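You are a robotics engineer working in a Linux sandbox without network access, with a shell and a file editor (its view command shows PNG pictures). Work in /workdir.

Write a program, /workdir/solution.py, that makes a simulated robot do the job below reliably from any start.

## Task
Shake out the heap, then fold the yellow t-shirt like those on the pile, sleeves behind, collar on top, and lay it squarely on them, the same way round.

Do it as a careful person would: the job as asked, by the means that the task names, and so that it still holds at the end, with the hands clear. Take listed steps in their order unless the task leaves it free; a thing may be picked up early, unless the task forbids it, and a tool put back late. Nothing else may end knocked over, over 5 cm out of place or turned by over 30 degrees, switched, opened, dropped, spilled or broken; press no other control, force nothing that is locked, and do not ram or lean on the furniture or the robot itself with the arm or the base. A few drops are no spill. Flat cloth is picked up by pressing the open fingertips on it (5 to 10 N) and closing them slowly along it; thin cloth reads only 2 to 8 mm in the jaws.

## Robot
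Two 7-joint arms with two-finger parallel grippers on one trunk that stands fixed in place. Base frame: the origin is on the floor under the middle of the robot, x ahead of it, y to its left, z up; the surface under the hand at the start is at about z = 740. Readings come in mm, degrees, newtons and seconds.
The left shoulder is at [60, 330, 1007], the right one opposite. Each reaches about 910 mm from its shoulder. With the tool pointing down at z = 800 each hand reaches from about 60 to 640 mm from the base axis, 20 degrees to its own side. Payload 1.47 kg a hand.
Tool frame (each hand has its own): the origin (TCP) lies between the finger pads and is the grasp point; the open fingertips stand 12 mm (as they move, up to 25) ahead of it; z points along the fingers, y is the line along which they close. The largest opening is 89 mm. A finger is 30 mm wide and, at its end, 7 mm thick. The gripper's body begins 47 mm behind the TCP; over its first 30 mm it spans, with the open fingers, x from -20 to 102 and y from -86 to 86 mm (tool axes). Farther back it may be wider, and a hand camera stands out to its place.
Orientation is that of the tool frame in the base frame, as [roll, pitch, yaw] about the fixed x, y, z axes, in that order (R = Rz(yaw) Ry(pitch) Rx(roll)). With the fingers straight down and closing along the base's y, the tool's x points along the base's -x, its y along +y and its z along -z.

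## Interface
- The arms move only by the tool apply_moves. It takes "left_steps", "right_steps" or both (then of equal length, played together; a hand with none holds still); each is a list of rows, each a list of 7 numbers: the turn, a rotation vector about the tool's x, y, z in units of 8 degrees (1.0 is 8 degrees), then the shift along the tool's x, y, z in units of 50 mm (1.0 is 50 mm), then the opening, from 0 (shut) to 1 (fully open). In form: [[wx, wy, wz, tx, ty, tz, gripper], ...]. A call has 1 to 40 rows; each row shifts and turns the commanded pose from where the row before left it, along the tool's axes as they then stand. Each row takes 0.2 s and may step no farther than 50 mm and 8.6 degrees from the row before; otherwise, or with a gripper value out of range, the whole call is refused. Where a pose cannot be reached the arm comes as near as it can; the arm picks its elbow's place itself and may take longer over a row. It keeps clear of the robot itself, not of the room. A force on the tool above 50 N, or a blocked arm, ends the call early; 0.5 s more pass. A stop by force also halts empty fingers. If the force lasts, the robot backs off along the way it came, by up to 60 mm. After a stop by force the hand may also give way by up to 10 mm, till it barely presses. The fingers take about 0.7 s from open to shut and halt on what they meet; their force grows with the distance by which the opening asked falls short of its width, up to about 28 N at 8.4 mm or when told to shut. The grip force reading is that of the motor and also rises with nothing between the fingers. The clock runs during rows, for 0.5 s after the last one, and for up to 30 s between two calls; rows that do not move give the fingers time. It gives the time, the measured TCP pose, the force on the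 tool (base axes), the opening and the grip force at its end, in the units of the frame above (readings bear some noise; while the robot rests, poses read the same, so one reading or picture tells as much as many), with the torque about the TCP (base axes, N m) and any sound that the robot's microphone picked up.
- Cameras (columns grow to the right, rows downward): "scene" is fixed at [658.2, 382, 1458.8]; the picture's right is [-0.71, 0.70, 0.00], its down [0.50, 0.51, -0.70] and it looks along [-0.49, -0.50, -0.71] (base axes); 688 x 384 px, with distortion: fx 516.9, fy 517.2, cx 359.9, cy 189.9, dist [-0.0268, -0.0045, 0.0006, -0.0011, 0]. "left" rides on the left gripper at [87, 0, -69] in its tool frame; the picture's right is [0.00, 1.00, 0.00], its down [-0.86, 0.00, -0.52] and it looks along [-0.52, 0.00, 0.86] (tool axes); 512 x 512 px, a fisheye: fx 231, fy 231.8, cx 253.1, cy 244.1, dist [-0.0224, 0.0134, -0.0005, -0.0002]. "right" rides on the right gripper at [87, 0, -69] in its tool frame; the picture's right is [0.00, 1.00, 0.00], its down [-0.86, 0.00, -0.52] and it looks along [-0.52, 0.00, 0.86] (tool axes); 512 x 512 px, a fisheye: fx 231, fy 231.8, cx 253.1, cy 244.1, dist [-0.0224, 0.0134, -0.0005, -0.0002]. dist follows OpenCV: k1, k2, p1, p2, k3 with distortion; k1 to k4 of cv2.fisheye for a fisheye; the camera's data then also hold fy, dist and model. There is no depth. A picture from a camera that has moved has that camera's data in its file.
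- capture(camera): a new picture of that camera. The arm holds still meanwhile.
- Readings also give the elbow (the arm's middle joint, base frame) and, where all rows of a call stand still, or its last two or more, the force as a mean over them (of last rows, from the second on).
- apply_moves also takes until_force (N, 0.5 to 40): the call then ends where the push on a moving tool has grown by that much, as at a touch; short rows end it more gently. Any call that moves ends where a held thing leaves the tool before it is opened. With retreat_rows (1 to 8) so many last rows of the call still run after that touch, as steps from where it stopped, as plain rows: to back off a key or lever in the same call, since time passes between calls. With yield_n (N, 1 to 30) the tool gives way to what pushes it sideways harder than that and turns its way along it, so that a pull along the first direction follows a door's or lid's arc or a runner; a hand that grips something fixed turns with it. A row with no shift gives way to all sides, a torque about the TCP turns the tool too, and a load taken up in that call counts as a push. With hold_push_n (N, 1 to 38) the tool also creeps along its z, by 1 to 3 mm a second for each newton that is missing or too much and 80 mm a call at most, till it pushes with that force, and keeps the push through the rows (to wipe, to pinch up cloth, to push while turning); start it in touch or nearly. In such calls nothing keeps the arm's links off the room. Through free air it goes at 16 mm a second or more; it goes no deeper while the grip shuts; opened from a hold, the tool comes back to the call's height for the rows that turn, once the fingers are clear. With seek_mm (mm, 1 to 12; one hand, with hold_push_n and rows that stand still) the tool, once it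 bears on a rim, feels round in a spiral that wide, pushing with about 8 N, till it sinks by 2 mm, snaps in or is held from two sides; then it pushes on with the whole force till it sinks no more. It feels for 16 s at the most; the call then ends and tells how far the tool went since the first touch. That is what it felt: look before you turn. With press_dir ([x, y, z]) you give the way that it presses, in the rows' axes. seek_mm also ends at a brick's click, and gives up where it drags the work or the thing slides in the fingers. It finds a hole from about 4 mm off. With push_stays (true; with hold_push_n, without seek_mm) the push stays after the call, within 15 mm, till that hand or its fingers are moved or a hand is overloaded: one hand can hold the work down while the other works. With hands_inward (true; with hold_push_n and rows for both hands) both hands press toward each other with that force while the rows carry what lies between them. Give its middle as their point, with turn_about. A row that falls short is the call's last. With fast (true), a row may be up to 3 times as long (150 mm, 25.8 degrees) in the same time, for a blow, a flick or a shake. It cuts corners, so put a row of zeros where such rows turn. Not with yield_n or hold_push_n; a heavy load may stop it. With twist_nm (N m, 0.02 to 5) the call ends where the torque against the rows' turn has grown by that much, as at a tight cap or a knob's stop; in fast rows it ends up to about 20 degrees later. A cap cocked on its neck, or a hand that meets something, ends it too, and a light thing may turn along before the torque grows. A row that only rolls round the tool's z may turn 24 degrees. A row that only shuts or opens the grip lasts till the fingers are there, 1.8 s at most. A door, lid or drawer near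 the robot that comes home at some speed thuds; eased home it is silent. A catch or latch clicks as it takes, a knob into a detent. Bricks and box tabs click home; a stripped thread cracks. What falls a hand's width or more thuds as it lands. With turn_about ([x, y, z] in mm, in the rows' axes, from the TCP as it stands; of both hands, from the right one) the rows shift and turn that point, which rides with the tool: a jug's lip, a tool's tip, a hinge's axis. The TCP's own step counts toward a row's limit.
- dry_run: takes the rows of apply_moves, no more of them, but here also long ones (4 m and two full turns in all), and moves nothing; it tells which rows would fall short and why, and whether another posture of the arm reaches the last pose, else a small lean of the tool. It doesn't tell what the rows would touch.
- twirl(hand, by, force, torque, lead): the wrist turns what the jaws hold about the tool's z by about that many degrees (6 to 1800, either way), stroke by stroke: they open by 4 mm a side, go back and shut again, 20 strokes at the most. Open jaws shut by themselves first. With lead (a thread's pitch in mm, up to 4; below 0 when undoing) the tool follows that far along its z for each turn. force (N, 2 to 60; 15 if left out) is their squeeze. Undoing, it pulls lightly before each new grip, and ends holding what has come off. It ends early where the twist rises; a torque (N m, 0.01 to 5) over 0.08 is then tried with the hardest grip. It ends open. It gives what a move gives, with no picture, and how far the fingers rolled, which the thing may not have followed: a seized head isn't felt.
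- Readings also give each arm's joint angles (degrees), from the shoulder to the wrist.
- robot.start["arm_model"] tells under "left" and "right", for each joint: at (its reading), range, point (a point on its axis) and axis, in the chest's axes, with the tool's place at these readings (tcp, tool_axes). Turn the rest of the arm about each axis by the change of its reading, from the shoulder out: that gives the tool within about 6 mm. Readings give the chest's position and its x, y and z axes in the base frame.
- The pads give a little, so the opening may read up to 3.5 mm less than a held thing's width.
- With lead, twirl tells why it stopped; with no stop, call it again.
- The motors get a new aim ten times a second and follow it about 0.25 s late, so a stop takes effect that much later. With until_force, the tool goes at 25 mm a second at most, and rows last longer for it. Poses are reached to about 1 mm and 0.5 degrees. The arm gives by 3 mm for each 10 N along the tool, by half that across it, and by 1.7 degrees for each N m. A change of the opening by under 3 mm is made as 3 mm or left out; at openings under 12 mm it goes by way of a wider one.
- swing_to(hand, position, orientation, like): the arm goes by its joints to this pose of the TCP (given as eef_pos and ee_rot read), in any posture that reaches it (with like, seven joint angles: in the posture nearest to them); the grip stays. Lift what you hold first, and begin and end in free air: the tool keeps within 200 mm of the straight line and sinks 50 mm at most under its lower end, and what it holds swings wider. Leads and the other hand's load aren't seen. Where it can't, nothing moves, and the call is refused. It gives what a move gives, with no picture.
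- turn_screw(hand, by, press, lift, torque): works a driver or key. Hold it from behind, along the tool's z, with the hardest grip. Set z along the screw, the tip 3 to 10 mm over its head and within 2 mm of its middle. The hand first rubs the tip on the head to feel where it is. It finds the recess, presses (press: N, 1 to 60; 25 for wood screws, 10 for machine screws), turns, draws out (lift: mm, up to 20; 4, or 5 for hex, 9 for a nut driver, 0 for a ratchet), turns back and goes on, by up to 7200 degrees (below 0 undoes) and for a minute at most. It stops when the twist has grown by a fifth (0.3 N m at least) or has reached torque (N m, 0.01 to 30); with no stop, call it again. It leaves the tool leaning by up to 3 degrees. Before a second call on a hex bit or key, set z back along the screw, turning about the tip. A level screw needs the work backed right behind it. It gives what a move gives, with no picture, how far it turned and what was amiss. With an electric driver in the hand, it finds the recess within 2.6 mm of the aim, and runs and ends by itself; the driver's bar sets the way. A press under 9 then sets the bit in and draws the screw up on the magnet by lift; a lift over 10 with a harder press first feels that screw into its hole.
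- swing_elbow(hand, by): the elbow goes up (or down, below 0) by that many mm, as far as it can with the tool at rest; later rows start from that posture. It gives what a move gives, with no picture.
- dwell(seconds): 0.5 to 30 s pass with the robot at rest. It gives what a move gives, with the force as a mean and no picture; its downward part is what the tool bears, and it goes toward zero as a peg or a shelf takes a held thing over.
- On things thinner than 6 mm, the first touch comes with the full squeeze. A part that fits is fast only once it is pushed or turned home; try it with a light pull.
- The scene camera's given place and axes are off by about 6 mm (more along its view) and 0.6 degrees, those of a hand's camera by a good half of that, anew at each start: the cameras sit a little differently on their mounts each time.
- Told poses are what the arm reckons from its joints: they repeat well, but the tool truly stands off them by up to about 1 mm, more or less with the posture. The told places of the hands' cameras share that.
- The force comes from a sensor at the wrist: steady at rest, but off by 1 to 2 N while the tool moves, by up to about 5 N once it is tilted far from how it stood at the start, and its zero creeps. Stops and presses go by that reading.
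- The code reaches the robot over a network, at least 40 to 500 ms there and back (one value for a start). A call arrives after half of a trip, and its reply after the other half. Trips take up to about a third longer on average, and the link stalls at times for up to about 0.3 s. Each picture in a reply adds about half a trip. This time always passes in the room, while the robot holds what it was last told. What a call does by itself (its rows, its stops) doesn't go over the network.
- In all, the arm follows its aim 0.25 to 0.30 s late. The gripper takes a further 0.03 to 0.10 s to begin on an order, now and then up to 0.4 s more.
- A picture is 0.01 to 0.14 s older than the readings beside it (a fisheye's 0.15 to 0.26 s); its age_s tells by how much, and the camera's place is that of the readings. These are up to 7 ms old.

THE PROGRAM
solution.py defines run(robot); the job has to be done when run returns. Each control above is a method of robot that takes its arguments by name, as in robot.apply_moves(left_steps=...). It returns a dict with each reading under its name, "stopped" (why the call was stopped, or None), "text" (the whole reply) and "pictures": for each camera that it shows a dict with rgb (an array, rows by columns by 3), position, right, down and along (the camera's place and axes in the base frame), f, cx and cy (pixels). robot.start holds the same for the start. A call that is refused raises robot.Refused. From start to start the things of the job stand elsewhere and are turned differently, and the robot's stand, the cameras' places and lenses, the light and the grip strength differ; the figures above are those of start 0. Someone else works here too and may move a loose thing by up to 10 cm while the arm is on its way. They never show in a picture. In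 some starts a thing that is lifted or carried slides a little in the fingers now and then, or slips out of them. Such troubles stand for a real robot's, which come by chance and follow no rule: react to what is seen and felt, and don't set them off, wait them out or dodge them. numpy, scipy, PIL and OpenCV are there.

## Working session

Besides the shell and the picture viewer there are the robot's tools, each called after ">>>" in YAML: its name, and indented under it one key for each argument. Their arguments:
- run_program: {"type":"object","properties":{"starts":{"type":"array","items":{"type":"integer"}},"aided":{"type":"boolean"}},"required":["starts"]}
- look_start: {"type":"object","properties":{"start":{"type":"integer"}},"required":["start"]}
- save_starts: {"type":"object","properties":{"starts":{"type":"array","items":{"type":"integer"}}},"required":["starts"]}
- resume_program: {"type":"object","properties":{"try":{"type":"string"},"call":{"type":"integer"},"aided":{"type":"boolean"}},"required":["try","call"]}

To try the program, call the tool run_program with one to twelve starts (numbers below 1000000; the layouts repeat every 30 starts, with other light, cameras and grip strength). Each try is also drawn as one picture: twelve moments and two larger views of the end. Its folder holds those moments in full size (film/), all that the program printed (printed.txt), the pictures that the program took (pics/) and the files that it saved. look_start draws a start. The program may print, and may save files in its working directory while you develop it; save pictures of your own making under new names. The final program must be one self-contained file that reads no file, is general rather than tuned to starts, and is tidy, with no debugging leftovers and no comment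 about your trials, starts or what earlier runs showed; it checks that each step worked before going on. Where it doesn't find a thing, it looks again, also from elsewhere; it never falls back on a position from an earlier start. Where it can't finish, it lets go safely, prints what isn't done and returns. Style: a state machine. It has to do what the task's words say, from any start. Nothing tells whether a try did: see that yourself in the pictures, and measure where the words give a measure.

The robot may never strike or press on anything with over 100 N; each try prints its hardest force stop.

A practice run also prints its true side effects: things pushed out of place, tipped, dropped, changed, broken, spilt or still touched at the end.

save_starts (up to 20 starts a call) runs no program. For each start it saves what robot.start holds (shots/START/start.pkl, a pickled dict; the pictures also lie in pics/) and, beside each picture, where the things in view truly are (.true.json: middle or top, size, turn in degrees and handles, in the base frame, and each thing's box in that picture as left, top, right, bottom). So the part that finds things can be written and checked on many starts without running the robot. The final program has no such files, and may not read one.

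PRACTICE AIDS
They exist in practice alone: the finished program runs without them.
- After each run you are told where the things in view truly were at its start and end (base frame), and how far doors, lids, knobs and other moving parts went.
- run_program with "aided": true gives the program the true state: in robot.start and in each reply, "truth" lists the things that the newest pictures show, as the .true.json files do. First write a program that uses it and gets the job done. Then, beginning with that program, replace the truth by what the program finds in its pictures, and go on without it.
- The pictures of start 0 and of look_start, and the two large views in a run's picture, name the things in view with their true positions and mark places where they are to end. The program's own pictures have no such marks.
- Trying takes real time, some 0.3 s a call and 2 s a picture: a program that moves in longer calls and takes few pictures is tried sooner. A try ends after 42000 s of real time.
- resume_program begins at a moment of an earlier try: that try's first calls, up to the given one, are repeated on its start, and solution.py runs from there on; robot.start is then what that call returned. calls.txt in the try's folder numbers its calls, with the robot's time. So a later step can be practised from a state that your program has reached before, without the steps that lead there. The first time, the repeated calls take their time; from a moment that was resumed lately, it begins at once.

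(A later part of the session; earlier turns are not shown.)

View /workdir/tmp/a.png

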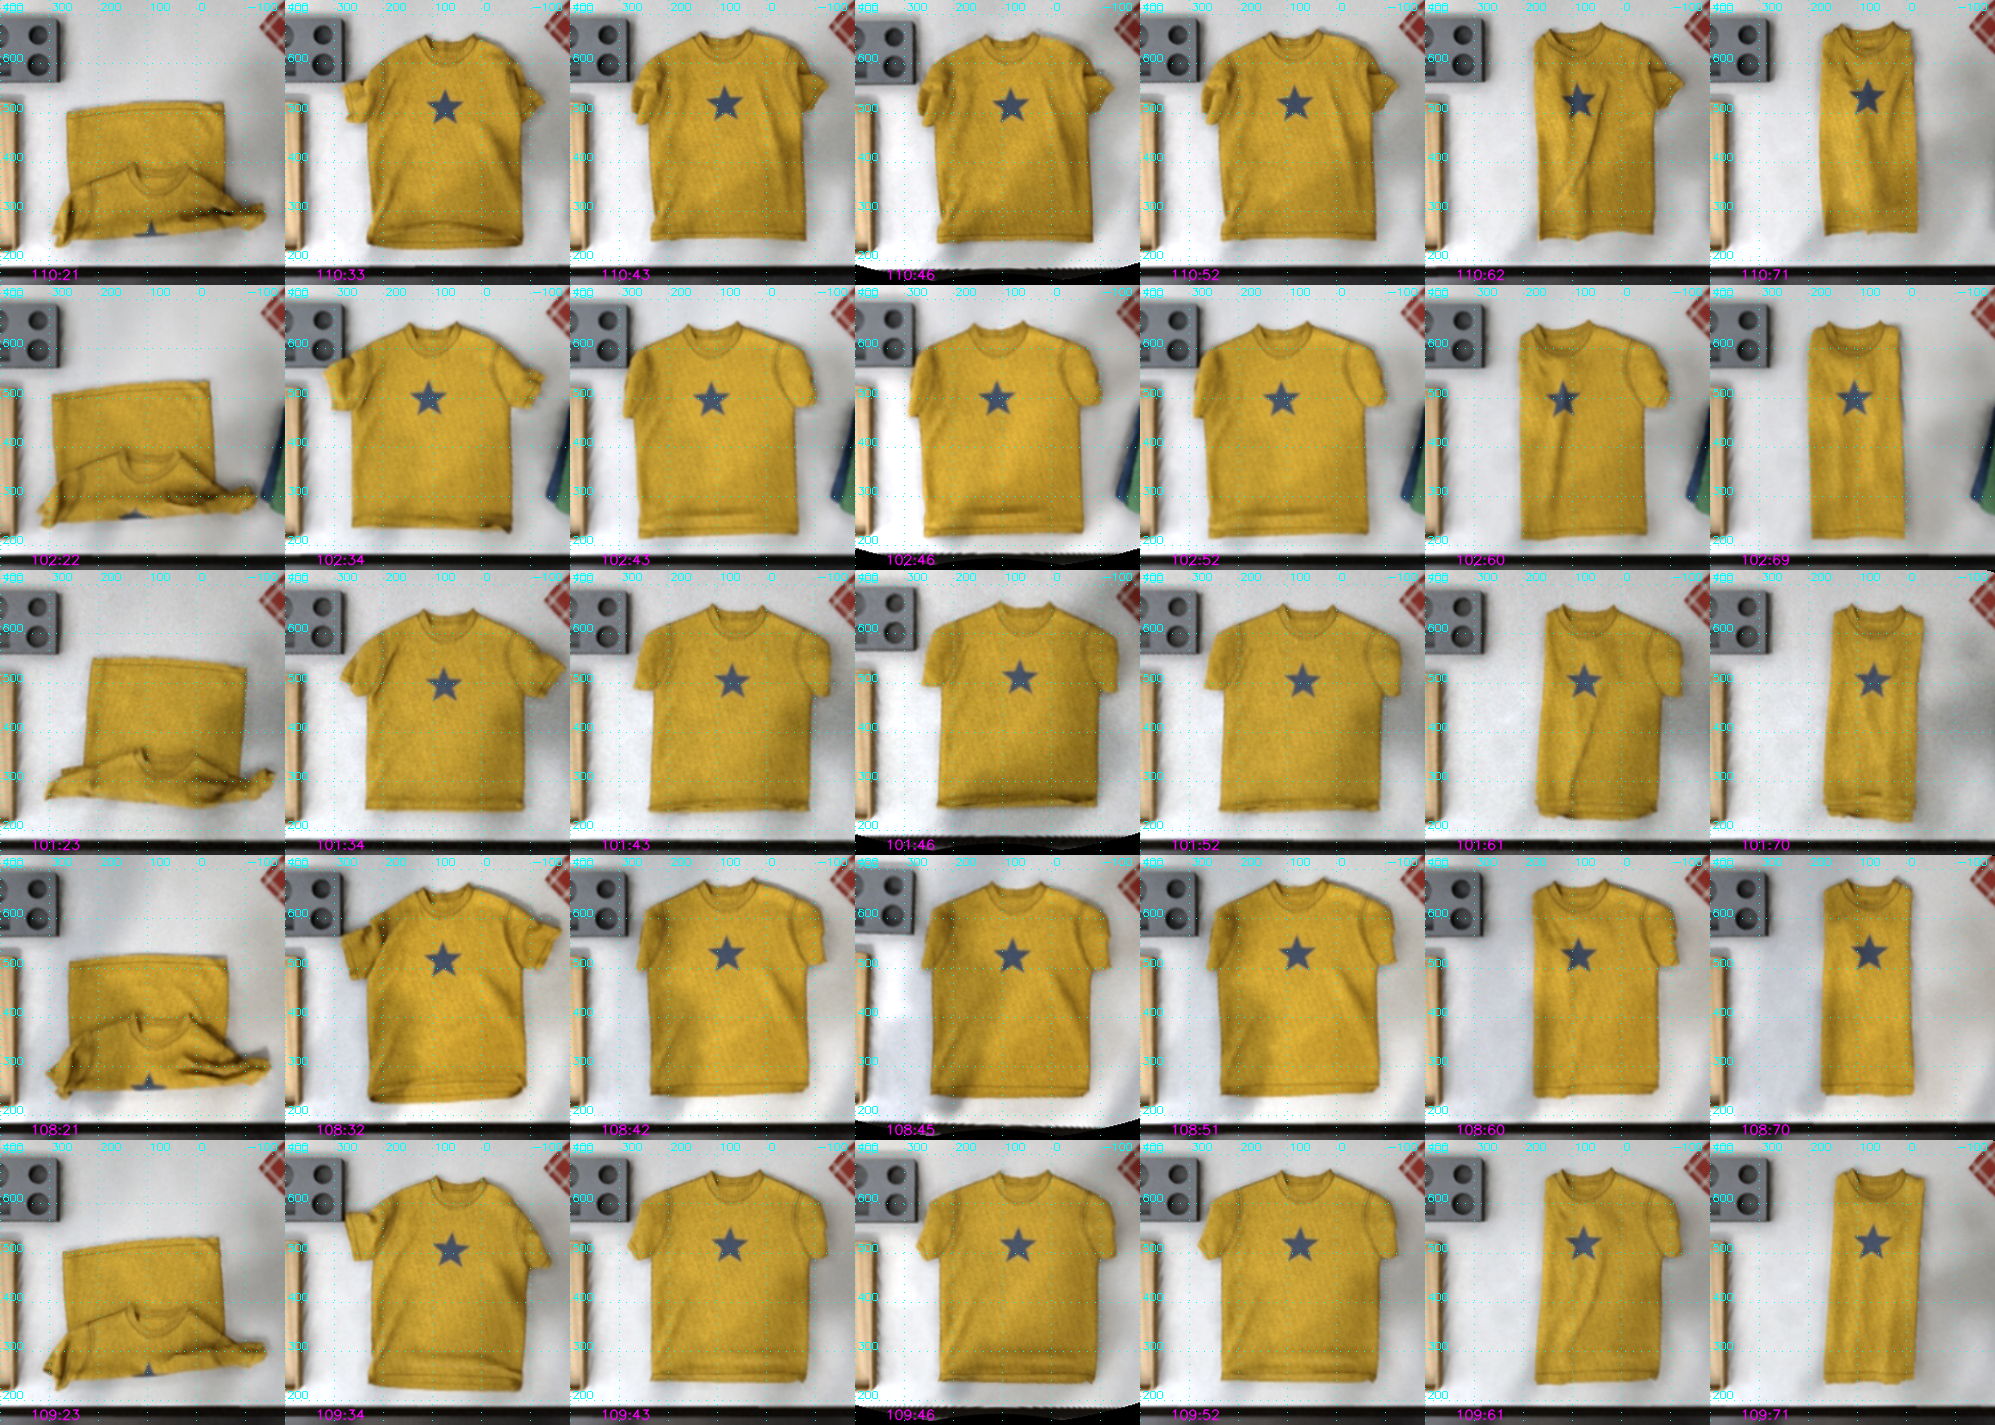

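```bash
cd /workdir && ls && md5sum solution.py old/solution_v1.py && wc -l src/*.py solution.py && cat src/job.py
```

```text
old
pics
runs
shots
solution.py
src
start0
tmp
tools
6705e20fde286542f9b5628c452cb3ce  solution.py
6705e20fde286542f9b5628c452cb3ce  old/solution_v1.py
    79 src/dev.py
   443 src/job.py
   265 src/motion.py
   320 src/vision.py
  1039 solution.py
  2146 total
from contextlib import suppress
import numpy as np
from vision import *
from motion import *

MOST_MISHAPS = 10
LAST_ATTEMPT = 520        # s on the robot's clock after which no step is begun afresh
LAST_REFOLD = 380         # s after which a shirt that lies badly on the pile is left there
TOLERANCE = 25            # by how much the folded shirt's size and edges may differ from the pile's
HEM_X = 233               # where the hem is laid, ahead of the robot
TAUT = 3                  # by how much the hands part to hold an edge straight
CREASE_EXTRAS = (-5, 4)   # first crease beyond half the pile's width, at the shoulder and at the hem
STRIP_EXTRAS = (-8, 4)    # second crease from the first, beyond the pile's width
FOLD_EXTRA = 15           # half fold from the collar, beyond the pile's length
STACK_OPENING = 0.8       # opening that gathers all layers of the strip
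STACK_INSET = 18          # grips from the strip's edges
STACK_SLACK = 36          # by how much the hands come closer while the strip hangs
STACK_GOAL = (16, 3)      # where the grips end, ahead and left of the middle of the pile's near edge


def yaw_for(hand, closing, preferred):
    """The yaw nearest the preferred one that the wrist can reach, at which the fingers close along a line."""
    yaw = preferred + (heading(closing) - preferred) % 180 - 90
    return yaw - np.sign(yaw) * 180 * (abs(yaw) > 280) + YAWS[hand] * (yaw * YAWS[hand] < 0)


def in_reach(hand, point):
    return 175 < np.linalg.norm(point - SHOULDERS[hand][:2]) < 730 and point[0] > 195


def paired(points, leftward=90):
    """Shares two points out among the hands."""
    return dict(zip(HANDS, sorted(points, key=lambda point: -point @ toward(leftward))))


def abreast(centre, z, ahead, span):
    """Poses for both hands side by side, their fingers closing along a line.

    The right one leans away from the wall and the left one away from the right one's camera."""
    leftward = left_of(ahead)
    spots = {hand: centre + side * span / 2 * leftward for hand, side in zip(HANDS, (1, -1))}
    right = max(0, (WALL + 85 - spots['right'][1]) / 4.5)
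    left = max(0, (175 - span + 1.9 * right) / 2.55)
    return {hand: aim(spots[hand], z, yaw + heading(ahead), -lean * leftward)
            for hand, yaw, lean in zip(HANDS, (270, -90), (left, right))}


class Job:
    """The state machine. Each state is a method that returns the next state, or None at the end."""

    def __init__(self, robot):
        self.hands = Hands(robot)
        self.shirt = self.layout = self.pile = self.clearance = None
        self.things = np.zeros(View.SHAPE, bool)
        self.done = []
        self.mishaps = self.mishaps_in_a_row = 0
        self.lays = 0  # times spread since it was shaken out; the second time smooths it
        self.held_by_sleeves = False

    def run(self):
        state = self.start
        while state:
            try:
                following = state()
                self.done.append(state)
                if state not in (self.survey, self.recover):
                    self.mishaps_in_a_row = 0
            except (Mishap, self.hands.robot.Refused) as mishap:
                print(f'{state.__name__}: {mishap}')
                self.mishaps += 1
                self.mishaps_in_a_row += 1
                following = self.recover if self.mishaps_in_a_row < 6 else self.give_up
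            state = following

    # Looking

    def rising(self):
        """Legs that take the hands up off the table, a little toward their rests."""
        hands = self.hands
        up = {hand: aim(hands.xy(hand) + 0.12 * (RESTS[hand][:2] - hands.xy(hand)), max(hands.height(hand), TABLE + 130))
              for hand in HANDS}
        return [leg(**up, speed=300)] if min(map(hands.height, HANDS)) < TABLE + 129 else []

    def withdraw(self):
        """Takes the empty hands up and back to their rests."""
        hands, rising = self.hands, self.rising()
        home = leg(rest('left'), rest('right'), speed=600)
        if abs(hands.joints('right')[2]) < 60 and hands.is_safe(hands.plan([*rising, home]), (5, 15)):
            hands.move(*rising, home)
        else:
            aside = np.clip(hands.xy('right')[1] + 290, RESTS['left'][1], ASIDE['left'])
            hands.move(*rising, leg(left=rest('left', aside)))
        for hand in ('right', 'left'):
            hands.settle(hand)

    def picture_over(self, y):
        """The right hand's picture from above a line ahead of the robot.

        Things that are measured this way share the camera's error, so that it cancels between them."""
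        self.hands.move(leg(rest('left', max(RESTS['left'][1], y + 290)), rest('right', y), speed=600))
        return self.hands.picture('right')

    def look(self):
        """Finds the shirt, and notes where other things stand."""
        self.withdraw()
        for hand in HANDS:
            view = View(self.hands.picture(hand))
            self.shirt = view.shirt()
            if self.shirt:
                open_to_view = view.seen & (self.shirt.distance.values > 14)
                self.things = np.where(open_to_view, view.things(open_to_view), self.things)
                self.clearance = Field(self.things | self.pile.covers(view.xy, 8), view.ORIGIN, view.CELL)
                return self.shirt
        raise Mishap('the shirt is not in sight')

    def find_pile(self):
        """Measures the pile, from above where it was last seen or else from other places."""
        for y in [*([self.pile.centre[1]] if self.pile else []), RESTS['right'][1], -380, 0]:
            top = View(self.picture_over(y), PILE_TOP - 12).green(20000)
            pile = top and Stack(top)
            if pile and 190 < pile.length < 250 and 155 < pile.width < 210 and pile.fill > 0.85:
                self.pile = pile
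                return
        raise Mishap('the top of the pile is not in sight')

    def lane(self):
        """The line, ahead of the robot, along which the shirt is laid."""
        pile_edge = max(self.pile.world(end * 115, 110)[1] for end in (1, -1))
        return np.clip(pile_edge + 235, 75, 100)

    def covers_pile(self, shirt):
        """Whether more than a tip of the shirt lies over the pile."""
        return self.pile.covers(shirt.points).sum() * View.CELL ** 2 > 6000

    # Handling

    def grips(self, choices, opening=PINCH_OPENING, slide=0):
        """The first set of grips that is within reach and leaves the outer fingers clear of other things."""
        hands = self.hands
        for grips in choices:
            fingers = [grip.xy - (45 * opening + 7 + slide) * grip.inward + side * left_of(grip.inward)
                       for grip in grips.values() for side in (-15, 0, 15)]
            if (self.clearance(fingers).min() > 8 and all(in_reach(hand, grip.xy) for hand, grip in grips.items())
                    and hands.is_safe(hands.plan([leg(**hands.over(grips, TABLE + lift, -slide, opening))
                                                  for lift in (75, 0)]))):
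                return grips
        raise Mishap('there is no room for the fingers')

    def let_go(self, away=(0, 0), opening=0.22):
        """Opens the fingers a little and slides them off the cloth."""
        hands = self.hands
        hands.move(leg(aim(grip=opening), aim(grip=opening)),
                   leg(**{hand: aim(hands.xy(hand) + away, hands.height(hand) + 14) for hand in HANDS}, speed=70))

    def shake(self, depth):
        """Legs that shake what the hands hold, twice."""
        hands = self.hands
        return 2 * [leg(**{hand: aim(z=hands.height(hand) - down) for hand in hands.holding}, speed=720)
                    for down in (depth, depth, 0, 0)]

    def stretch(self, longest):
        """Parts the hands till the cloth between them is taut. Gives the span for a slight pull."""
        hands = self.hands
        more = max(longest - hands.span(), 10) / 2 * unit(hands.xy('left') - hands.xy('right'))
        hands.move(leg(aim(hands.xy('left') + more), aim(hands.xy('right') - more), 25), until_force=2.5)
        return hands.span() - 10

    def far_corners(self):
        """The sleeves' tips if they can be told. Else, after a shake that didn't open the shirt, the corner that
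        hung lowest and the held one that is farther from it. Else the two points that lie farthest apart."""
        again = self.done[-2] == self.shake_out
        tips = None if again and self.held_by_sleeves else self.layout.sleeve_tips()
        self.held_by_sleeves = tips is not None
        if tips:
            return tips
        if not again:
            return self.shirt.ends()
        lowest = self.shirt.farthest((1, 0))
        held = [self.shirt.farthest((-0.5, side)) for side in (1, -1)]
        return lowest, max(held, key=lambda point: np.linalg.norm(point - lowest))

    def hang_by_hem(self, direction):
        """Takes both corners of the hem. Gives a function for legs that hold it taut, along the given direction."""
        hands, shirt, hem = self.hands, self.shirt, self.layout.hem()
        down = left_of(unit(hem[0] - hem[1]))
        corners = paired(hem, 90 - 60 * down[1])
        turn = wrapped(direction - heading(corners['left'] - corners['right']))
        centre = np.mean(hem, axis=0)
        hands.pinch(self.grips({hand: Grip(shirt.rim(corner + inset * unit(centre - corner), down) - 15 * down,
                                           yaw_for(hand, down, 0.9 * YAWS[hand] - turn / 2), -down)
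                                for hand, corner in corners.items()} for inset in range(17, 70, 4)))
        between = hands.xy('left') - hands.xy('right')
        middle, span = hands.xy('right') + between / 2, hands.span() + TAUT
        yaws = {hand: hands.yaw(hand) for hand in HANDS}

        def held(xy, lift, speed, share=1):
            half = span / 2 * toward(heading(between) + share * turn)
            return leg(**{hand: aim(xy + sign * half, TABLE + lift, yaws[hand] + share * turn, 0)
                          for hand, sign in zip(HANDS, (1, -1))}, speed=speed)

        top = np.array([440.0, 100.0])
        hands.move(held(middle - 40 * down, 130, 250, 0),
                   *[held(middle + share * (top - middle), 300 + 190 * share, 350, share)
                     for share in (0.25, 0.5, 0.75, 1)])
        return held

    def tuck(self, crease, outward):
        """Lifts one side by its crease and lays it down again with the sleeve and the side trailing underneath.

        The crease is given by a point at the shoulder and one at the hem. Gives these as they then lie."""
        hands, shirt = self.hands, self.shirt
        down = unit(crease[1] - crease[0])
        spots = shirt.rim(crease[0], -down) + 21 * down, shirt.rim(crease[1], down) - 19 * down
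        far, near = HANDS if outward[1] > 0 else HANDS[::-1]
        hands.pinch({hand: Grip(spot, yaw_for(hand, outward, YAWS[hand]), -outward)
                     for hand, spot in zip((far, near), spots)})
        starts = {far: hands.xy(far) - TAUT / 2 * down, near: hands.xy(near) + TAUT / 2 * down}
        highest = {far: 170, near: 120}

        def held(back, lift, speed, lean=35, rows=1):
            shares = {hand: min(highest[hand] / lift, 1) for hand in HANDS}
            return leg(**{hand: aim(starts[hand] - back * shares[hand] * outward, TABLE + lift * shares[hand],
                                    lean=-lean * outward) for hand in HANDS}, speed=speed, rows=rows)

        hands.move(held(25, 75, 200, lean=0), held(145, 170, 200), held(145, 170, 200, rows=2), held(105, 139, 140),
                   held(51, 60, 140), held(-14, 10, 110))
        self.let_go(22 * outward)
        edge = self.look().straight_edge(spots[0] + 15 * down, spots[1] - 15 * down, outward)
        if edge is None:
            raise Mishap('a side does not lie folded behind')
        return edge + np.outer((-36, 34), down)

    def carry(self, middle, ahead, span, length):
        """Draws the hanging strip onto the pile, its ends first.

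        While it hangs the hands come closer, which makes up for its sides springing open."""
        hands, pile = self.hands, self.pile
        turn = wrapped(heading(pile.ahead) - heading(ahead))
        hang, goal = length + 6 - 42 * STACK_OPENING, pile.world(STACK_GOAL[0] - pile.length / 2, STACK_GOAL[1])

        def held(centre, z, speed, share=1, slack=1):
            return leg(**abreast(centre, z, toward(heading(ahead) + share * turn), span + TAUT - slack * STACK_SLACK),
                       speed=speed)

        above = goal + (hang + 35) * pile.ahead
        hands.move(held(middle, TABLE + 70, 150, 0), held(middle, TABLE + hang + 20, 180, 0),
                   *[held(middle + share * (above - middle), PILE_TOP + hang + 25, 220, share)
                     for share in (0.25, 0.5, 0.75, 1)])
        hands.move(held(above - 15 * pile.ahead, PILE_TOP + hang - 5, 110),
                   held(above - 75 * pile.ahead, PILE_TOP + hang - 55, 140),
                   held(goal + 65 * pile.ahead, PILE_TOP + 65, 140, slack=0.2), held(goal, PILE_TOP + 12, 90, slack=0))
        self.let_go(-12 * pile.ahead, 0.3)

    def fault(self):
        """What is wrong with how the shirt lies on the pile, if anything."""
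        pile = self.pile
        view = View(self.picture_over(pile.centre[1]), PILE_TOP + 30)
        shirt = view.shirt()
        if not shirt or not self.covers_pile(shirt) or view.green(5000):
            return 'the shirt does not cover the pile'
        if not shirt.shows_print():
            return 'the front of the shirt is not on top'
        edge = pile.local(shirt.edge)
        beyond = np.array([edge.max(0), -edge.min(0)]) - (pile.length / 2 + 6, pile.width / 2 + 4)
        if np.abs(beyond).max() > TOLERANCE:
            return 'the edges of the shirt are off those of the pile'
        if np.abs(beyond.sum(axis=0)).max() > TOLERANCE:
            return 'the shirt is not folded to the size of the pile'
        return None

    # States

    def start(self):
        for hand in ('right', 'left'):
            self.hands.settle(hand)
        self.find_pile()
        return self.survey

    def survey(self):
        """Looks at the shirt and picks the step that suits how it lies."""
        if self.mishaps > MOST_MISHAPS or self.hands.reading['clock'] > LAST_ATTEMPT:
            return self.give_up
        layout = self.layout = Layout.fit(self.look())
        if self.mishaps_in_a_row > 1 or self.covers_pile(self.shirt):
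            return self.fetch
        if self.shake_out not in self.done or not layout.hem():
            return self.shake_out
        if layout.down[0] > -0.9:
            return self.spread
        if not layout.shows_front():
            return self.turn_round
        if self.lays < 2:
            return self.spread
        return self.fold_sides if self.true_up in self.done else self.true_up

    def shake_out(self):
        """Takes the shirt by two far corners, shakes it between them and draws it onto the table."""
        hands, shirt, middle = self.hands, self.shirt, self.lane()
        corners, self.lays = self.far_corners(), 0
        shallowest, opening = (13, PINCH_OPENING) if self.held_by_sleeves else (24, 0.55)

        def choices():
            for depth in range(shallowest, 80, 3):
                for leftward in (90, 60, 120):
                    tips = paired(corners, leftward)
                    turn = wrapped(90 - heading(tips['left'] - tips['right']))
                    yield {hand: Grip(tip + depth * shirt.inward(tip), yaw_for(hand, shirt.inward(tip), YAWS[hand] - turn),
                                      shirt.inward(tip)) for hand, tip in tips.items()}

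        def held(x, z, span, speed):
            return leg(aim((x, middle + span / 2), z, 180, 0), aim((x, middle - span / 2), z, -180, 0), speed)

        hands.pinch(self.grips(choices(), opening, slide=12), opening=opening, slide=12)
        hands.move(leg(aim(z=885), aim(z=885), 300), held(480, 1135, hands.span(), 350))
        hands.move(held(480, 1135, self.stretch(330), 100), *self.shake(70))
        span = self.stretch(490)
        hands.move(held(480, 1135, span, 100), *self.shake(85), held(600, 1075, span, 250), held(580, 1015, span, 200),
                   held(335, 812, span, 225), held(280, 800, span - 70, 200) if span > 400 else held(255, 755, span, 200))
        self.let_go()
        return self.survey

    def spread(self):
        """Hangs the shirt from its hem, shakes it and draws it onto the table with the collar away from the robot."""
        held = self.hang_by_hem(90)
        self.lays += 1
        end, hang = np.array([HEM_X + 30, self.lane()]), HEM[1] - 22
        self.hands.move(*self.shake(70), held(end + (hang + 50, 0), hang + 40, 250), held(end + (hang + 25, 0), hang, 130),
                        held(end + (70, 0), 65, 210), held(end, 12, 120))
        self.let_go((-30, 0))
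        return self.survey

    def turn_round(self):
        """Lays the shirt down crosswise. Spread from there, by the other hands, it comes to lie with its front up."""
        held = self.hang_by_hem(0)
        end = self.lane() - 135
        self.hands.move(held((420, 65), 430, 250), held((415, 100), 300, 250), held((410, end + 190), 185, 250),
                        held((410, end + 58), 62, 210), held((410, end), 14, 140))
        self.let_go((0, -25))
        return self.survey

    def true_up(self):
        """Finds by how much each hand's camera misplaces the flat shirt. Turned half round, a camera errs the other way."""
        hands, first = self.hands, self.shirt
        hands.move(leg(left=aim(hands.xy('left') + (150, 0), yaw=0)))
        turned = View(hands.picture('left')).shirt()
        second = View(self.picture_over(first.centre[1])).shirt()
        if all(shirt and abs(shirt.area / first.area - 1) < 0.06 and np.linalg.norm(shirt.centre - first.centre) < 30
               for shirt in (turned, second)):
            for hand, shirt in zip(HANDS, (first, second)):
                hands.camera_errors[hand][:2] = shirt.centre - (first.centre + turned.centre) / 2
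        return self.survey

    def fold_sides(self):
        """Folds both sides and their sleeves behind, so that a strip as wide as the pile is left."""
        collar, hem = self.layout.collar(), np.mean(self.layout.hem(), axis=0)
        leftward = left_of(unit(collar - hem))
        middle = np.array([collar + 20 * unit(hem - collar), hem])
        crease = self.tuck(middle + np.outer(self.pile.width / 2 + np.array(CREASE_EXTRAS), leftward), leftward)
        self.tuck(crease - np.outer(self.pile.width + np.array(STRIP_EXTRAS), leftward), -leftward)
        return self.stack

    def stack(self):
        """Lifts the strip by its middle, so that it folds in half, and lays it on the pile with the collar on top."""
        self.find_pile()
        shirt = View(self.picture_over(self.shirt.centre[1]), TABLE + 6).shirt()
        strip = shirt and Stack(shirt, -self.layout.down)
        if not strip or strip.length < 385 or abs(strip.width - self.pile.width) > 35 or strip.fill < 0.8:
            raise Mishap('the shirt does not lie as an even strip')
        length, leftward = self.pile.length + FOLD_EXTRA, left_of(strip.ahead)
        fold = strip.local(shirt.edge)[:, 0].max() - length
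        edges = [shirt.rim(strip.world(fold, side * strip.width / 2), side * leftward) for side in (1, -1)]
        middle, span = np.mean(edges, axis=0), np.linalg.norm(edges[0] - edges[1]) - 2 * STACK_INSET
        drift = 13 * strip.ahead
        self.hands.pinch({hand: Grip(pose[:2] - drift / 2, pose[3], drift / (40 * STACK_OPENING), pose[4:6])
                          for hand, pose in abreast(middle, TABLE, strip.ahead, span).items()},
                         TABLE + 4, STACK_OPENING, closing=10)
        self.carry(middle + drift / 2, strip.ahead, span, length)
        return self.inspect

    def inspect(self):
        """Ends the job if the shirt lies well on the pile, and begins it anew if not."""
        self.withdraw()
        fault = self.fault()
        if fault and self.hands.reading['clock'] < LAST_REFOLD:
            print(f'inspect: {fault}')
            return self.survey
        print(f'Not done: {fault}.' if fault else 'The shirt lies folded on the pile.')
        return None

    def fetch(self):
        """Takes the shirt with one hand, from wherever it lies."""
        shirt = self.shirt
        spots = shirt.points[::7]
        merit = np.minimum(-shirt.distance(spots), self.clearance(spots) - 20)
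        if self.covers_pile(shirt):
            shirt = View(self.picture_over(self.pile.centre[1]), PILE_TOP + 12).shirt() or shirt
            spots = shirt.points[::7]
            merit = -shirt.distance(spots) - np.linalg.norm(spots - self.pile.centre, axis=1) / 3
        for spot in spots[np.argsort(-merit)]:
            hand, other = HANDS if spot[1] > 0 else HANDS[::-1]
            if in_reach(hand, spot):
                self.hands.move(leg(**{other: rest(other, ASIDE[other])}))
                self.hands.pinch({hand: Grip(spot, YAWS[hand])}, PILE_TOP, 0.5, pressing=18)
                return self.draw_out
        raise Mishap('the shirt is out of reach')

    def draw_out(self):
        """Lifts the shirt by the one hand that holds it and draws it out on the free table."""
        hands, lane = self.hands, self.lane()
        hand, other = HANDS if 'left' in hands.holding else HANDS[::-1]
        hands.move(leg(**{hand: aim(z=max(hands.height(hand), TABLE + 330)), other: rest(other, ASIDE[other])}, speed=300),
                   leg(**{hand: aim((520, lane), TABLE + 510, YAWS[hand], 0)}, speed=300))
        hands.move(*self.shake(70), *[leg(**{hand: aim((x, lane), TABLE + lift)}, speed=250)
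                                      for x, lift in ((680, 510), (240, 25))])
        self.let_go()
        self.lays = 0
        return self.survey

    def recover(self):
        """Gives up all grips but one, and parts the hands."""
        hands = self.hands
        for hand in HANDS:
            hands.resync(hand)
        keeper = min(hands.holding, key=lambda hand: abs(hands.xy(hand)[1] - 85), default=None)
        hands.move(leg(**{hand: aim() if hand == keeper else aim(grip=PINCH_OPENING) for hand in HANDS}, rows=2),
                   *self.rising())
        hands.move(leg(left=aim(hands.xy('left') + (0, np.clip(300 - hands.xy('left')[1], 0, 150))), speed=300))
        if keeper:
            return self.draw_out
        return self.survey if self.pile else self.start

    def give_up(self):
        """Lets go, gets the hands clear as far as they can move, and tells what is left to do."""
        hands = self.hands
        down = [leg(**{hand: aim(z=PILE_TOP + 60) for hand in hands.holding}, speed=150)]
        for step in (lambda: hands.holding and hands.move(*down), self.let_go, self.withdraw):
            with suppress(Mishap, hands.robot.Refused):
                step()
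        print('Not done: the shirt does not lie folded on the pile.')


def run(robot):
    Job(robot).run()
```

```bash
cd /workdir && cat src/vision.py
```

```text
import cv2
import numpy as np
from scipy import ndimage

TABLE = 740.0
PILE_TOP = TABLE + 42

# Outline of the flat shirt: u runs across it, v from the collar down to the hem.
NECK, SHOULDER, SLEEVE, CUFF, ARMPIT, HEM = np.array(
    [(51, 0), (133, 45), (255, 112), (204, 193), (164, 183), (161, 420)], float)
HALF_OUTLINE = np.array([(0, 20), (28, 15), NECK, SHOULDER, SLEEVE, CUFF, ARMPIT, HEM])
OUTLINE = np.vstack([HALF_OUTLINE, HALF_OUTLINE[:0:-1] * (-1, 1)])
NECKLINE = np.array([61.0, 75.0])


def unit(v):
    v = np.asarray(v, float)
    return v / max(np.linalg.norm(v), 1e-9)


def heading(v):
    return np.degrees(np.arctan2(v[1], v[0]))


def toward(degrees):
    return np.array([np.cos(np.radians(degrees)), np.sin(np.radians(degrees))])


def left_of(v):
    return np.array([-v[1], v[0]])


def wrapped(degrees):
    return (degrees + 180) % 360 - 180


def along(polygon, spacing):
    """Evenly spaced points round a closed polygon."""
    ring = np.vstack([polygon, polygon[:1]])
    run = np.r_[0, np.cumsum(np.linalg.norm(np.diff(ring, axis=0), axis=1))]
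    at = np.arange(0, run[-1], spacing)
    return np.stack([np.interp(at, run, ring[:, k]) for k in (0, 1)], 1)


def sample(grid, index):
    values = ndimage.map_coordinates(grid, index.reshape(-1, 2).T, order=1, mode='nearest')
    return values.reshape(index.shape[:-1])


class Field:
    """Signed distance in mm to the edge of a region, negative inside it."""

    def __init__(self, mask, origin, cell):
        inside = ndimage.distance_transform_edt(mask)
        outside = ndimage.distance_transform_edt(~mask)
        self.values = np.where(mask, 0.5 - inside, outside - 0.5) * cell
        self.origin, self.cell = np.asarray(origin, float), cell

    def __call__(self, points):
        return sample(self.values, (np.asarray(points, float) - self.origin) / self.cell)


def outline_field():
    origin = np.array([-420, -200])
    mask = np.zeros((840, 840), np.uint8)
    cv2.fillPoly(mask, [np.round(OUTLINE - origin)[:, ::-1].astype(np.int32)], 1)
    return Field(mask > 0, origin, 1.0)


class View:
    """A hand camera's picture, redrawn as a map of a level plane and balanced on the table's colour."""
    ORIGIN = np.array([110.0, -560.0])
    CELL = 2.0
    SHAPE = (350, 530)

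    def __init__(self, picture, height=TABLE + 2):
        self.xy = np.moveaxis(np.indices(self.SHAPE), 0, -1) * self.CELL + self.ORIGIN
        rays = np.dstack([self.xy, np.full(self.SHAPE, height)]) - picture['position']
        x, y, z = (rays @ np.asarray(picture[k]) for k in ('right', 'down', 'along'))
        radius = np.hypot(x, y) + 1e-9
        angle = np.arctan2(radius, z)
        bent = angle * np.polyval(np.r_[picture['dist'][3::-1], 1], angle ** 2)
        column = (picture['cx'] + picture['f'] * bent * x / radius).astype(np.float32)
        row = (picture['cy'] + picture['fy'] * bent * y / radius).astype(np.float32)
        rgb = cv2.GaussianBlur(np.asarray(picture['rgb'], np.float32), (0, 0), 0.6)
        rgb = cv2.remap(rgb, column, row, cv2.INTER_LINEAR)
        self.seen = (angle < 1.1) & (self.xy[..., 0] > 130)
        table = rgb[self.seen & (self.xy[..., 0] > 200) & (self.xy[..., 1] > -490) & (self.xy[..., 1] < 350)]
        low, high = np.percentile(table[:, 2], [65, 92])
        self.rgb = rgb / np.median(table[(table[:, 2] >= low) & (table[:, 2] <= high)], axis=0)

    def region(self, mask, least):
        """The largest patch of the mask, if it covers so many square mm."""
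        mask = ndimage.binary_opening(mask & self.seen, iterations=2)
        mask = ndimage.binary_closing(mask, iterations=2)
        labels, count = ndimage.label(mask)
        if not count:
            return None
        mask = ndimage.binary_fill_holes(labels == 1 + np.argmax(np.bincount(labels.ravel())[1:]))
        return Region(self, mask) if mask.sum() * self.CELL ** 2 >= least else None

    def shirt(self):
        r, g, b = np.moveaxis(self.rgb, -1, 0)
        yellow = (np.minimum(r, g) - b) / (np.maximum(r, g) + 0.03)
        return self.region((yellow > 0.29) & (g < r) & (b < 0.52 * r), 8000)

    def things(self, within):
        """Where something other than the bare table shows, in a part of the view."""
        light, dark = self.rgb.max(-1), self.rgb.min(-1)
        labels = ndimage.label(ndimage.binary_opening(within & ((dark < 0.72 * light) | (light < 0.66)), iterations=4))[0]
        return (labels > 0) & (np.bincount(labels.ravel())[labels] * self.CELL ** 2 > 3000)

    def green(self, least):
        r, g, b = np.moveaxis(self.rgb, -1, 0)
        return self.region((g > 1.2 * r) & (g > 1.15 * b) & (g > 0.12), least)


class Region:
    """A patch of a view."""

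    def __init__(self, view, mask):
        self.view, self.mask = view, mask
        self.points = view.xy[mask]
        self.area = len(self.points) * view.CELL ** 2
        self.centre = self.points.mean(0)
        self.distance = Field(mask, view.ORIGIN, view.CELL)
        ring = max(cv2.findContours(mask.astype(np.uint8), cv2.RETR_EXTERNAL, cv2.CHAIN_APPROX_NONE)[0], key=len)
        self.edge = along(ring[:, 0, ::-1] * view.CELL + view.ORIGIN, 4)

    def near(self, point, radius):
        return self.points[np.linalg.norm(self.points - point, axis=1) < radius]

    def sharpest_corner(self, place, reach):
        """The point of the edge near a place that has the least cloth round it."""
        points = self.edge[np.linalg.norm(self.edge - place, axis=1) < reach]
        cloth = [sum(len(self.near(point, radius)) / radius ** 2 for radius in (16, 32)) for point in points]
        return points[int(np.argmin(cloth))] if cloth else None

    def farthest(self, direction):
        return self.edge[np.argmax(self.edge @ direction)]

    def ends(self):
        """The two points that lie farthest apart."""
        apart = np.linalg.norm(self.edge[:, None] - self.edge, axis=2)
        return self.edge[list(np.unravel_index(apart.argmax(), apart.shape))]

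    def inward(self, tip):
        return unit(self.near(tip, 40).mean(0) - tip)

    def rim(self, point, outward, reach=40):
        """Where a line through a point near the edge leaves the patch."""
        points = point + np.arange(reach, -reach, -1)[:, None] * outward
        inside = self.distance(points) < 0
        return points[np.argmax(inside)] if inside.any() else point

    def corner(self, point, outward, radius=35):
        """The tip near a point that stands out farthest."""
        near = self.near(point, radius)
        if len(near) < 10:
            return None
        lead = near @ outward
        return near[lead > lead.max() - 2].mean(0)

    def straight_edge(self, start, end, outward):
        """The ends of the straight line that the edge follows near a stretch, or None if it isn't straight there."""
        stretch = np.linspace(start, end, 15)
        offsets = np.array([(self.rim(point, outward) - point) @ outward for point in stretch])
        line = np.polyval(np.polyfit(np.arange(15), offsets, 1), np.arange(15))
        if np.abs(offsets - line).max() > 15 or np.abs(line).max() > 30:
            return None
        return (stretch + line[:, None] * outward)[[0, -1]]

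    def shows_print(self):
        """Whether the dark print on the shirt's chest is in sight."""
        rgb = self.view.rgb[self.distance.values < -12]
        return np.sum(rgb[:, 2] > 0.9 * rgb[:, 0]) * View.CELL ** 2 > 200


class Layout:
    """The flat shirt's outline, fitted to a patch of which a part may be folded away."""
    FIELD = outline_field()

    def __init__(self, region, origin, angle):
        self.region = region
        self.place(np.r_[origin, angle])
        for scale in (14, 9, 6, 4):
            for _ in range(4):
                self.refine(scale)
        gaps = self.FIELD(self.local(region.edge))
        self.score = self.merit(gaps, 5).sum() * 4

    @staticmethod
    def merit(gaps, scale):
        return np.exp(-0.5 * (gaps / scale) ** 2) - np.clip((gaps - 2 * scale) / 15, 0, 2)

    @classmethod
    def fit(cls, region):
        cell, found = 6.0, []
        edge = np.zeros((130, 130), np.float32)
        corner = region.centre - 65 * cell
        np.add.at(edge, tuple(np.clip(np.round((region.edge - corner) / cell).astype(int), 0, 129).T), 1)
        grid = (np.moveaxis(np.indices((131, 131)), 0, -1) - 65) * cell
        middle = np.array([0, HEM[1] / 2])
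        for angle in range(0, 360, 5):
            axes = np.array([toward(angle), left_of(toward(angle))])
            kernel = cls.merit(cls.FIELD(grid @ axes.T + middle), 8).astype(np.float32)
            score = cv2.filter2D(edge, -1, kernel, borderType=cv2.BORDER_CONSTANT)[35:95, 35:95]
            best = np.array(np.unravel_index(score.argmax(), score.shape)) + 35
            found.append((score.max(), corner + best * cell - middle @ axes, angle))
        found.sort(key=lambda f: -f[0])
        return max((cls(region, origin, angle) for _, origin, angle in found[:8]), key=lambda f: f.score)

    def place(self, pose):
        self.pose, self.origin = pose, pose[:2]
        self.across = toward(pose[2])
        self.down = left_of(self.across)

    def world(self, uv):
        return self.origin + np.asarray(uv, float) @ np.array([self.across, self.down])

    def local(self, xy):
        return (np.asarray(xy, float) - self.origin) @ np.array([self.across, self.down]).T

    def refine(self, scale):
        uv = self.local(self.region.edge)
        gap = self.FIELD(uv)
        slope = np.stack([self.FIELD(uv + d) - self.FIELD(uv - d) for d in 2 * np.eye(2)], 1) / 4
        normal = slope @ np.array([self.across, self.down])
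        arm = self.region.edge - self.origin
        rate = np.c_[normal, np.radians(arm[:, 0] * normal[:, 1] - arm[:, 1] * normal[:, 0])]
        weighted = rate.T / (1 + (gap / scale) ** 2) ** 2
        self.place(self.pose + np.linalg.solve(weighted @ rate + 0.5 * np.eye(3), weighted @ gap))

    def match(self, side, start, end, tolerance=9):
        """The share of the outline between two of its corners, on one side, that the patch follows."""
        points = (start + np.linspace(0.04, 0.96, 24)[:, None] * (end - start)) * (side, 1)
        return np.mean(np.abs(self.region.distance(self.world(points))) < tolerance)

    def hem(self):
        """The hem's two corners, if it lies straight and open."""
        region = self.region
        corners = [region.corner(self.world(HEM * (side, 1)), side * self.across + self.down, 70) for side in (1, -1)]
        if any(corner is None for corner in corners) or not 275 < np.linalg.norm(corners[0] - corners[1]) < 350:
            return None
        down = left_of(unit(corners[0] - corners[1]))
        hem, sides = np.linspace(*corners, 20), np.linspace(corners, corners - 100 * down, 8)
        return corners if np.abs(region.distance(hem)).max() < 24 and np.abs(region.distance(sides)).max() < 35 else None

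    def collar(self):
        """The point midway between the two peaks beside the neck."""
        across, shifts = np.arange(-100, 101, 2.0), np.arange(-24, 25)
        top = [self.local(self.region.rim(self.world((u, 20)), -self.down, 70))[1] for u in across]
        top = ndimage.gaussian_filter1d(top, 1.5)
        peaks = sum(weight * np.interp(shifts + side * NECK[0] + beside, across, top)
                    for side in (1, -1) for beside, weight in ((-22, 1), (0, -2), (22, 1)))
        shift = shifts[peaks.argmax()]
        return self.world((shift, np.interp([shift - NECK[0], shift + NECK[0]], across, top).mean()))

    def shows_front(self):
        """Whether the print or the front's deep neckline is in sight."""
        return self.region.shows_print() or max(self.neckline(side) for side in (1, -1)) > 0.008

    def neckline(self, side):
        """How much darker the cloth is along one half of the front's neckline than beside it."""
        view = self.region.view
        light = np.log(view.rgb[..., :2].sum(-1) + 0.02)
        angles = np.radians(np.linspace(-5, 65, 24))
        normals = np.c_[side * np.sin(angles), np.cos(angles)]
        arcs = normals * NECKLINE + np.moveaxis(np.mgrid[-10:11:2, -8:15:2], 0, -1).reshape(-1, 1, 2)
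        inner, seam, outer = (sample(light, (self.world(arcs + off * normals) - view.ORIGIN) / view.CELL)
                              for off in (-5, 0, 5))
        return np.percentile(np.minimum(inner, outer) - seam, 30, axis=1).max()

    def sleeve_tips(self):
        """The tips of both sleeves, if one sleeve lies open enough to tell where they are."""
        if self.score < 400 or all(min(self.match(side, SHOULDER, SLEEVE), self.match(side, SLEEVE, CUFF)) <= 0.6
                                   for side in (1, -1)):
            return None
        tips = [self.region.sharpest_corner(self.world(SLEEVE * (side, 1)), 75) for side in (1, -1)]
        return None if any(tip is None for tip in tips) else tips


class Stack:
    """The rectangle round a folded garment; 'ahead' points to its collar."""

    def __init__(self, region, ahead=None):
        centre, size, angle = cv2.minAreaRect(region.points.astype(np.float32))
        axis = toward(angle if size[0] > size[1] else angle + 90)
        if ahead is not None:
            axis = max((toward(angle + 90 * k) for k in range(4)), key=lambda a: a @ ahead)
        self.region, self.centre, self.ahead = region, np.array(centre), axis
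        self.square_up()
        if ahead is None and self.notch(-1) > self.notch(1):
            self.ahead = -self.ahead

    def local(self, xy):
        return (xy - self.centre) @ np.array([self.ahead, left_of(self.ahead)]).T

    def world(self, ahead, left):
        return self.centre + ahead * self.ahead + left * left_of(self.ahead)

    def covers(self, xy, margin=0):
        return np.all(np.abs(self.local(xy)) < (self.length / 2 + margin, self.width / 2 + margin), axis=-1)

    def square_up(self):
        """Takes the turn from the two long sides and the size from the patch's extent."""
        edge = self.local(self.region.edge)
        sides = [edge[(np.abs(edge[:, 0]) < 70) & (edge[:, 1] * s > 0)] for s in (1, -1)]
        if min(map(len, sides)) > 10:
            slope = np.mean([np.polyfit(side[:, 0], side[:, 1], 1)[0] for side in sides])
            self.ahead = unit(self.ahead + slope * left_of(self.ahead))
        low, high = np.percentile(self.local(self.region.edge), [3, 97], axis=0)
        self.centre = self.world(*(low + high) / 2)
        self.length, self.width = high - low + View.CELL
        self.fill = self.region.area / (self.length * self.width)

    def notch(self, end):
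        """How much deeper the middle of one end lies than its flanks."""
        depth = [self.region.distance(self.world(end * (self.length / 2 + 5), left)) for left in (-55, 0, 55)]
        return depth[1] - (depth[0] + depth[2]) / 2
```

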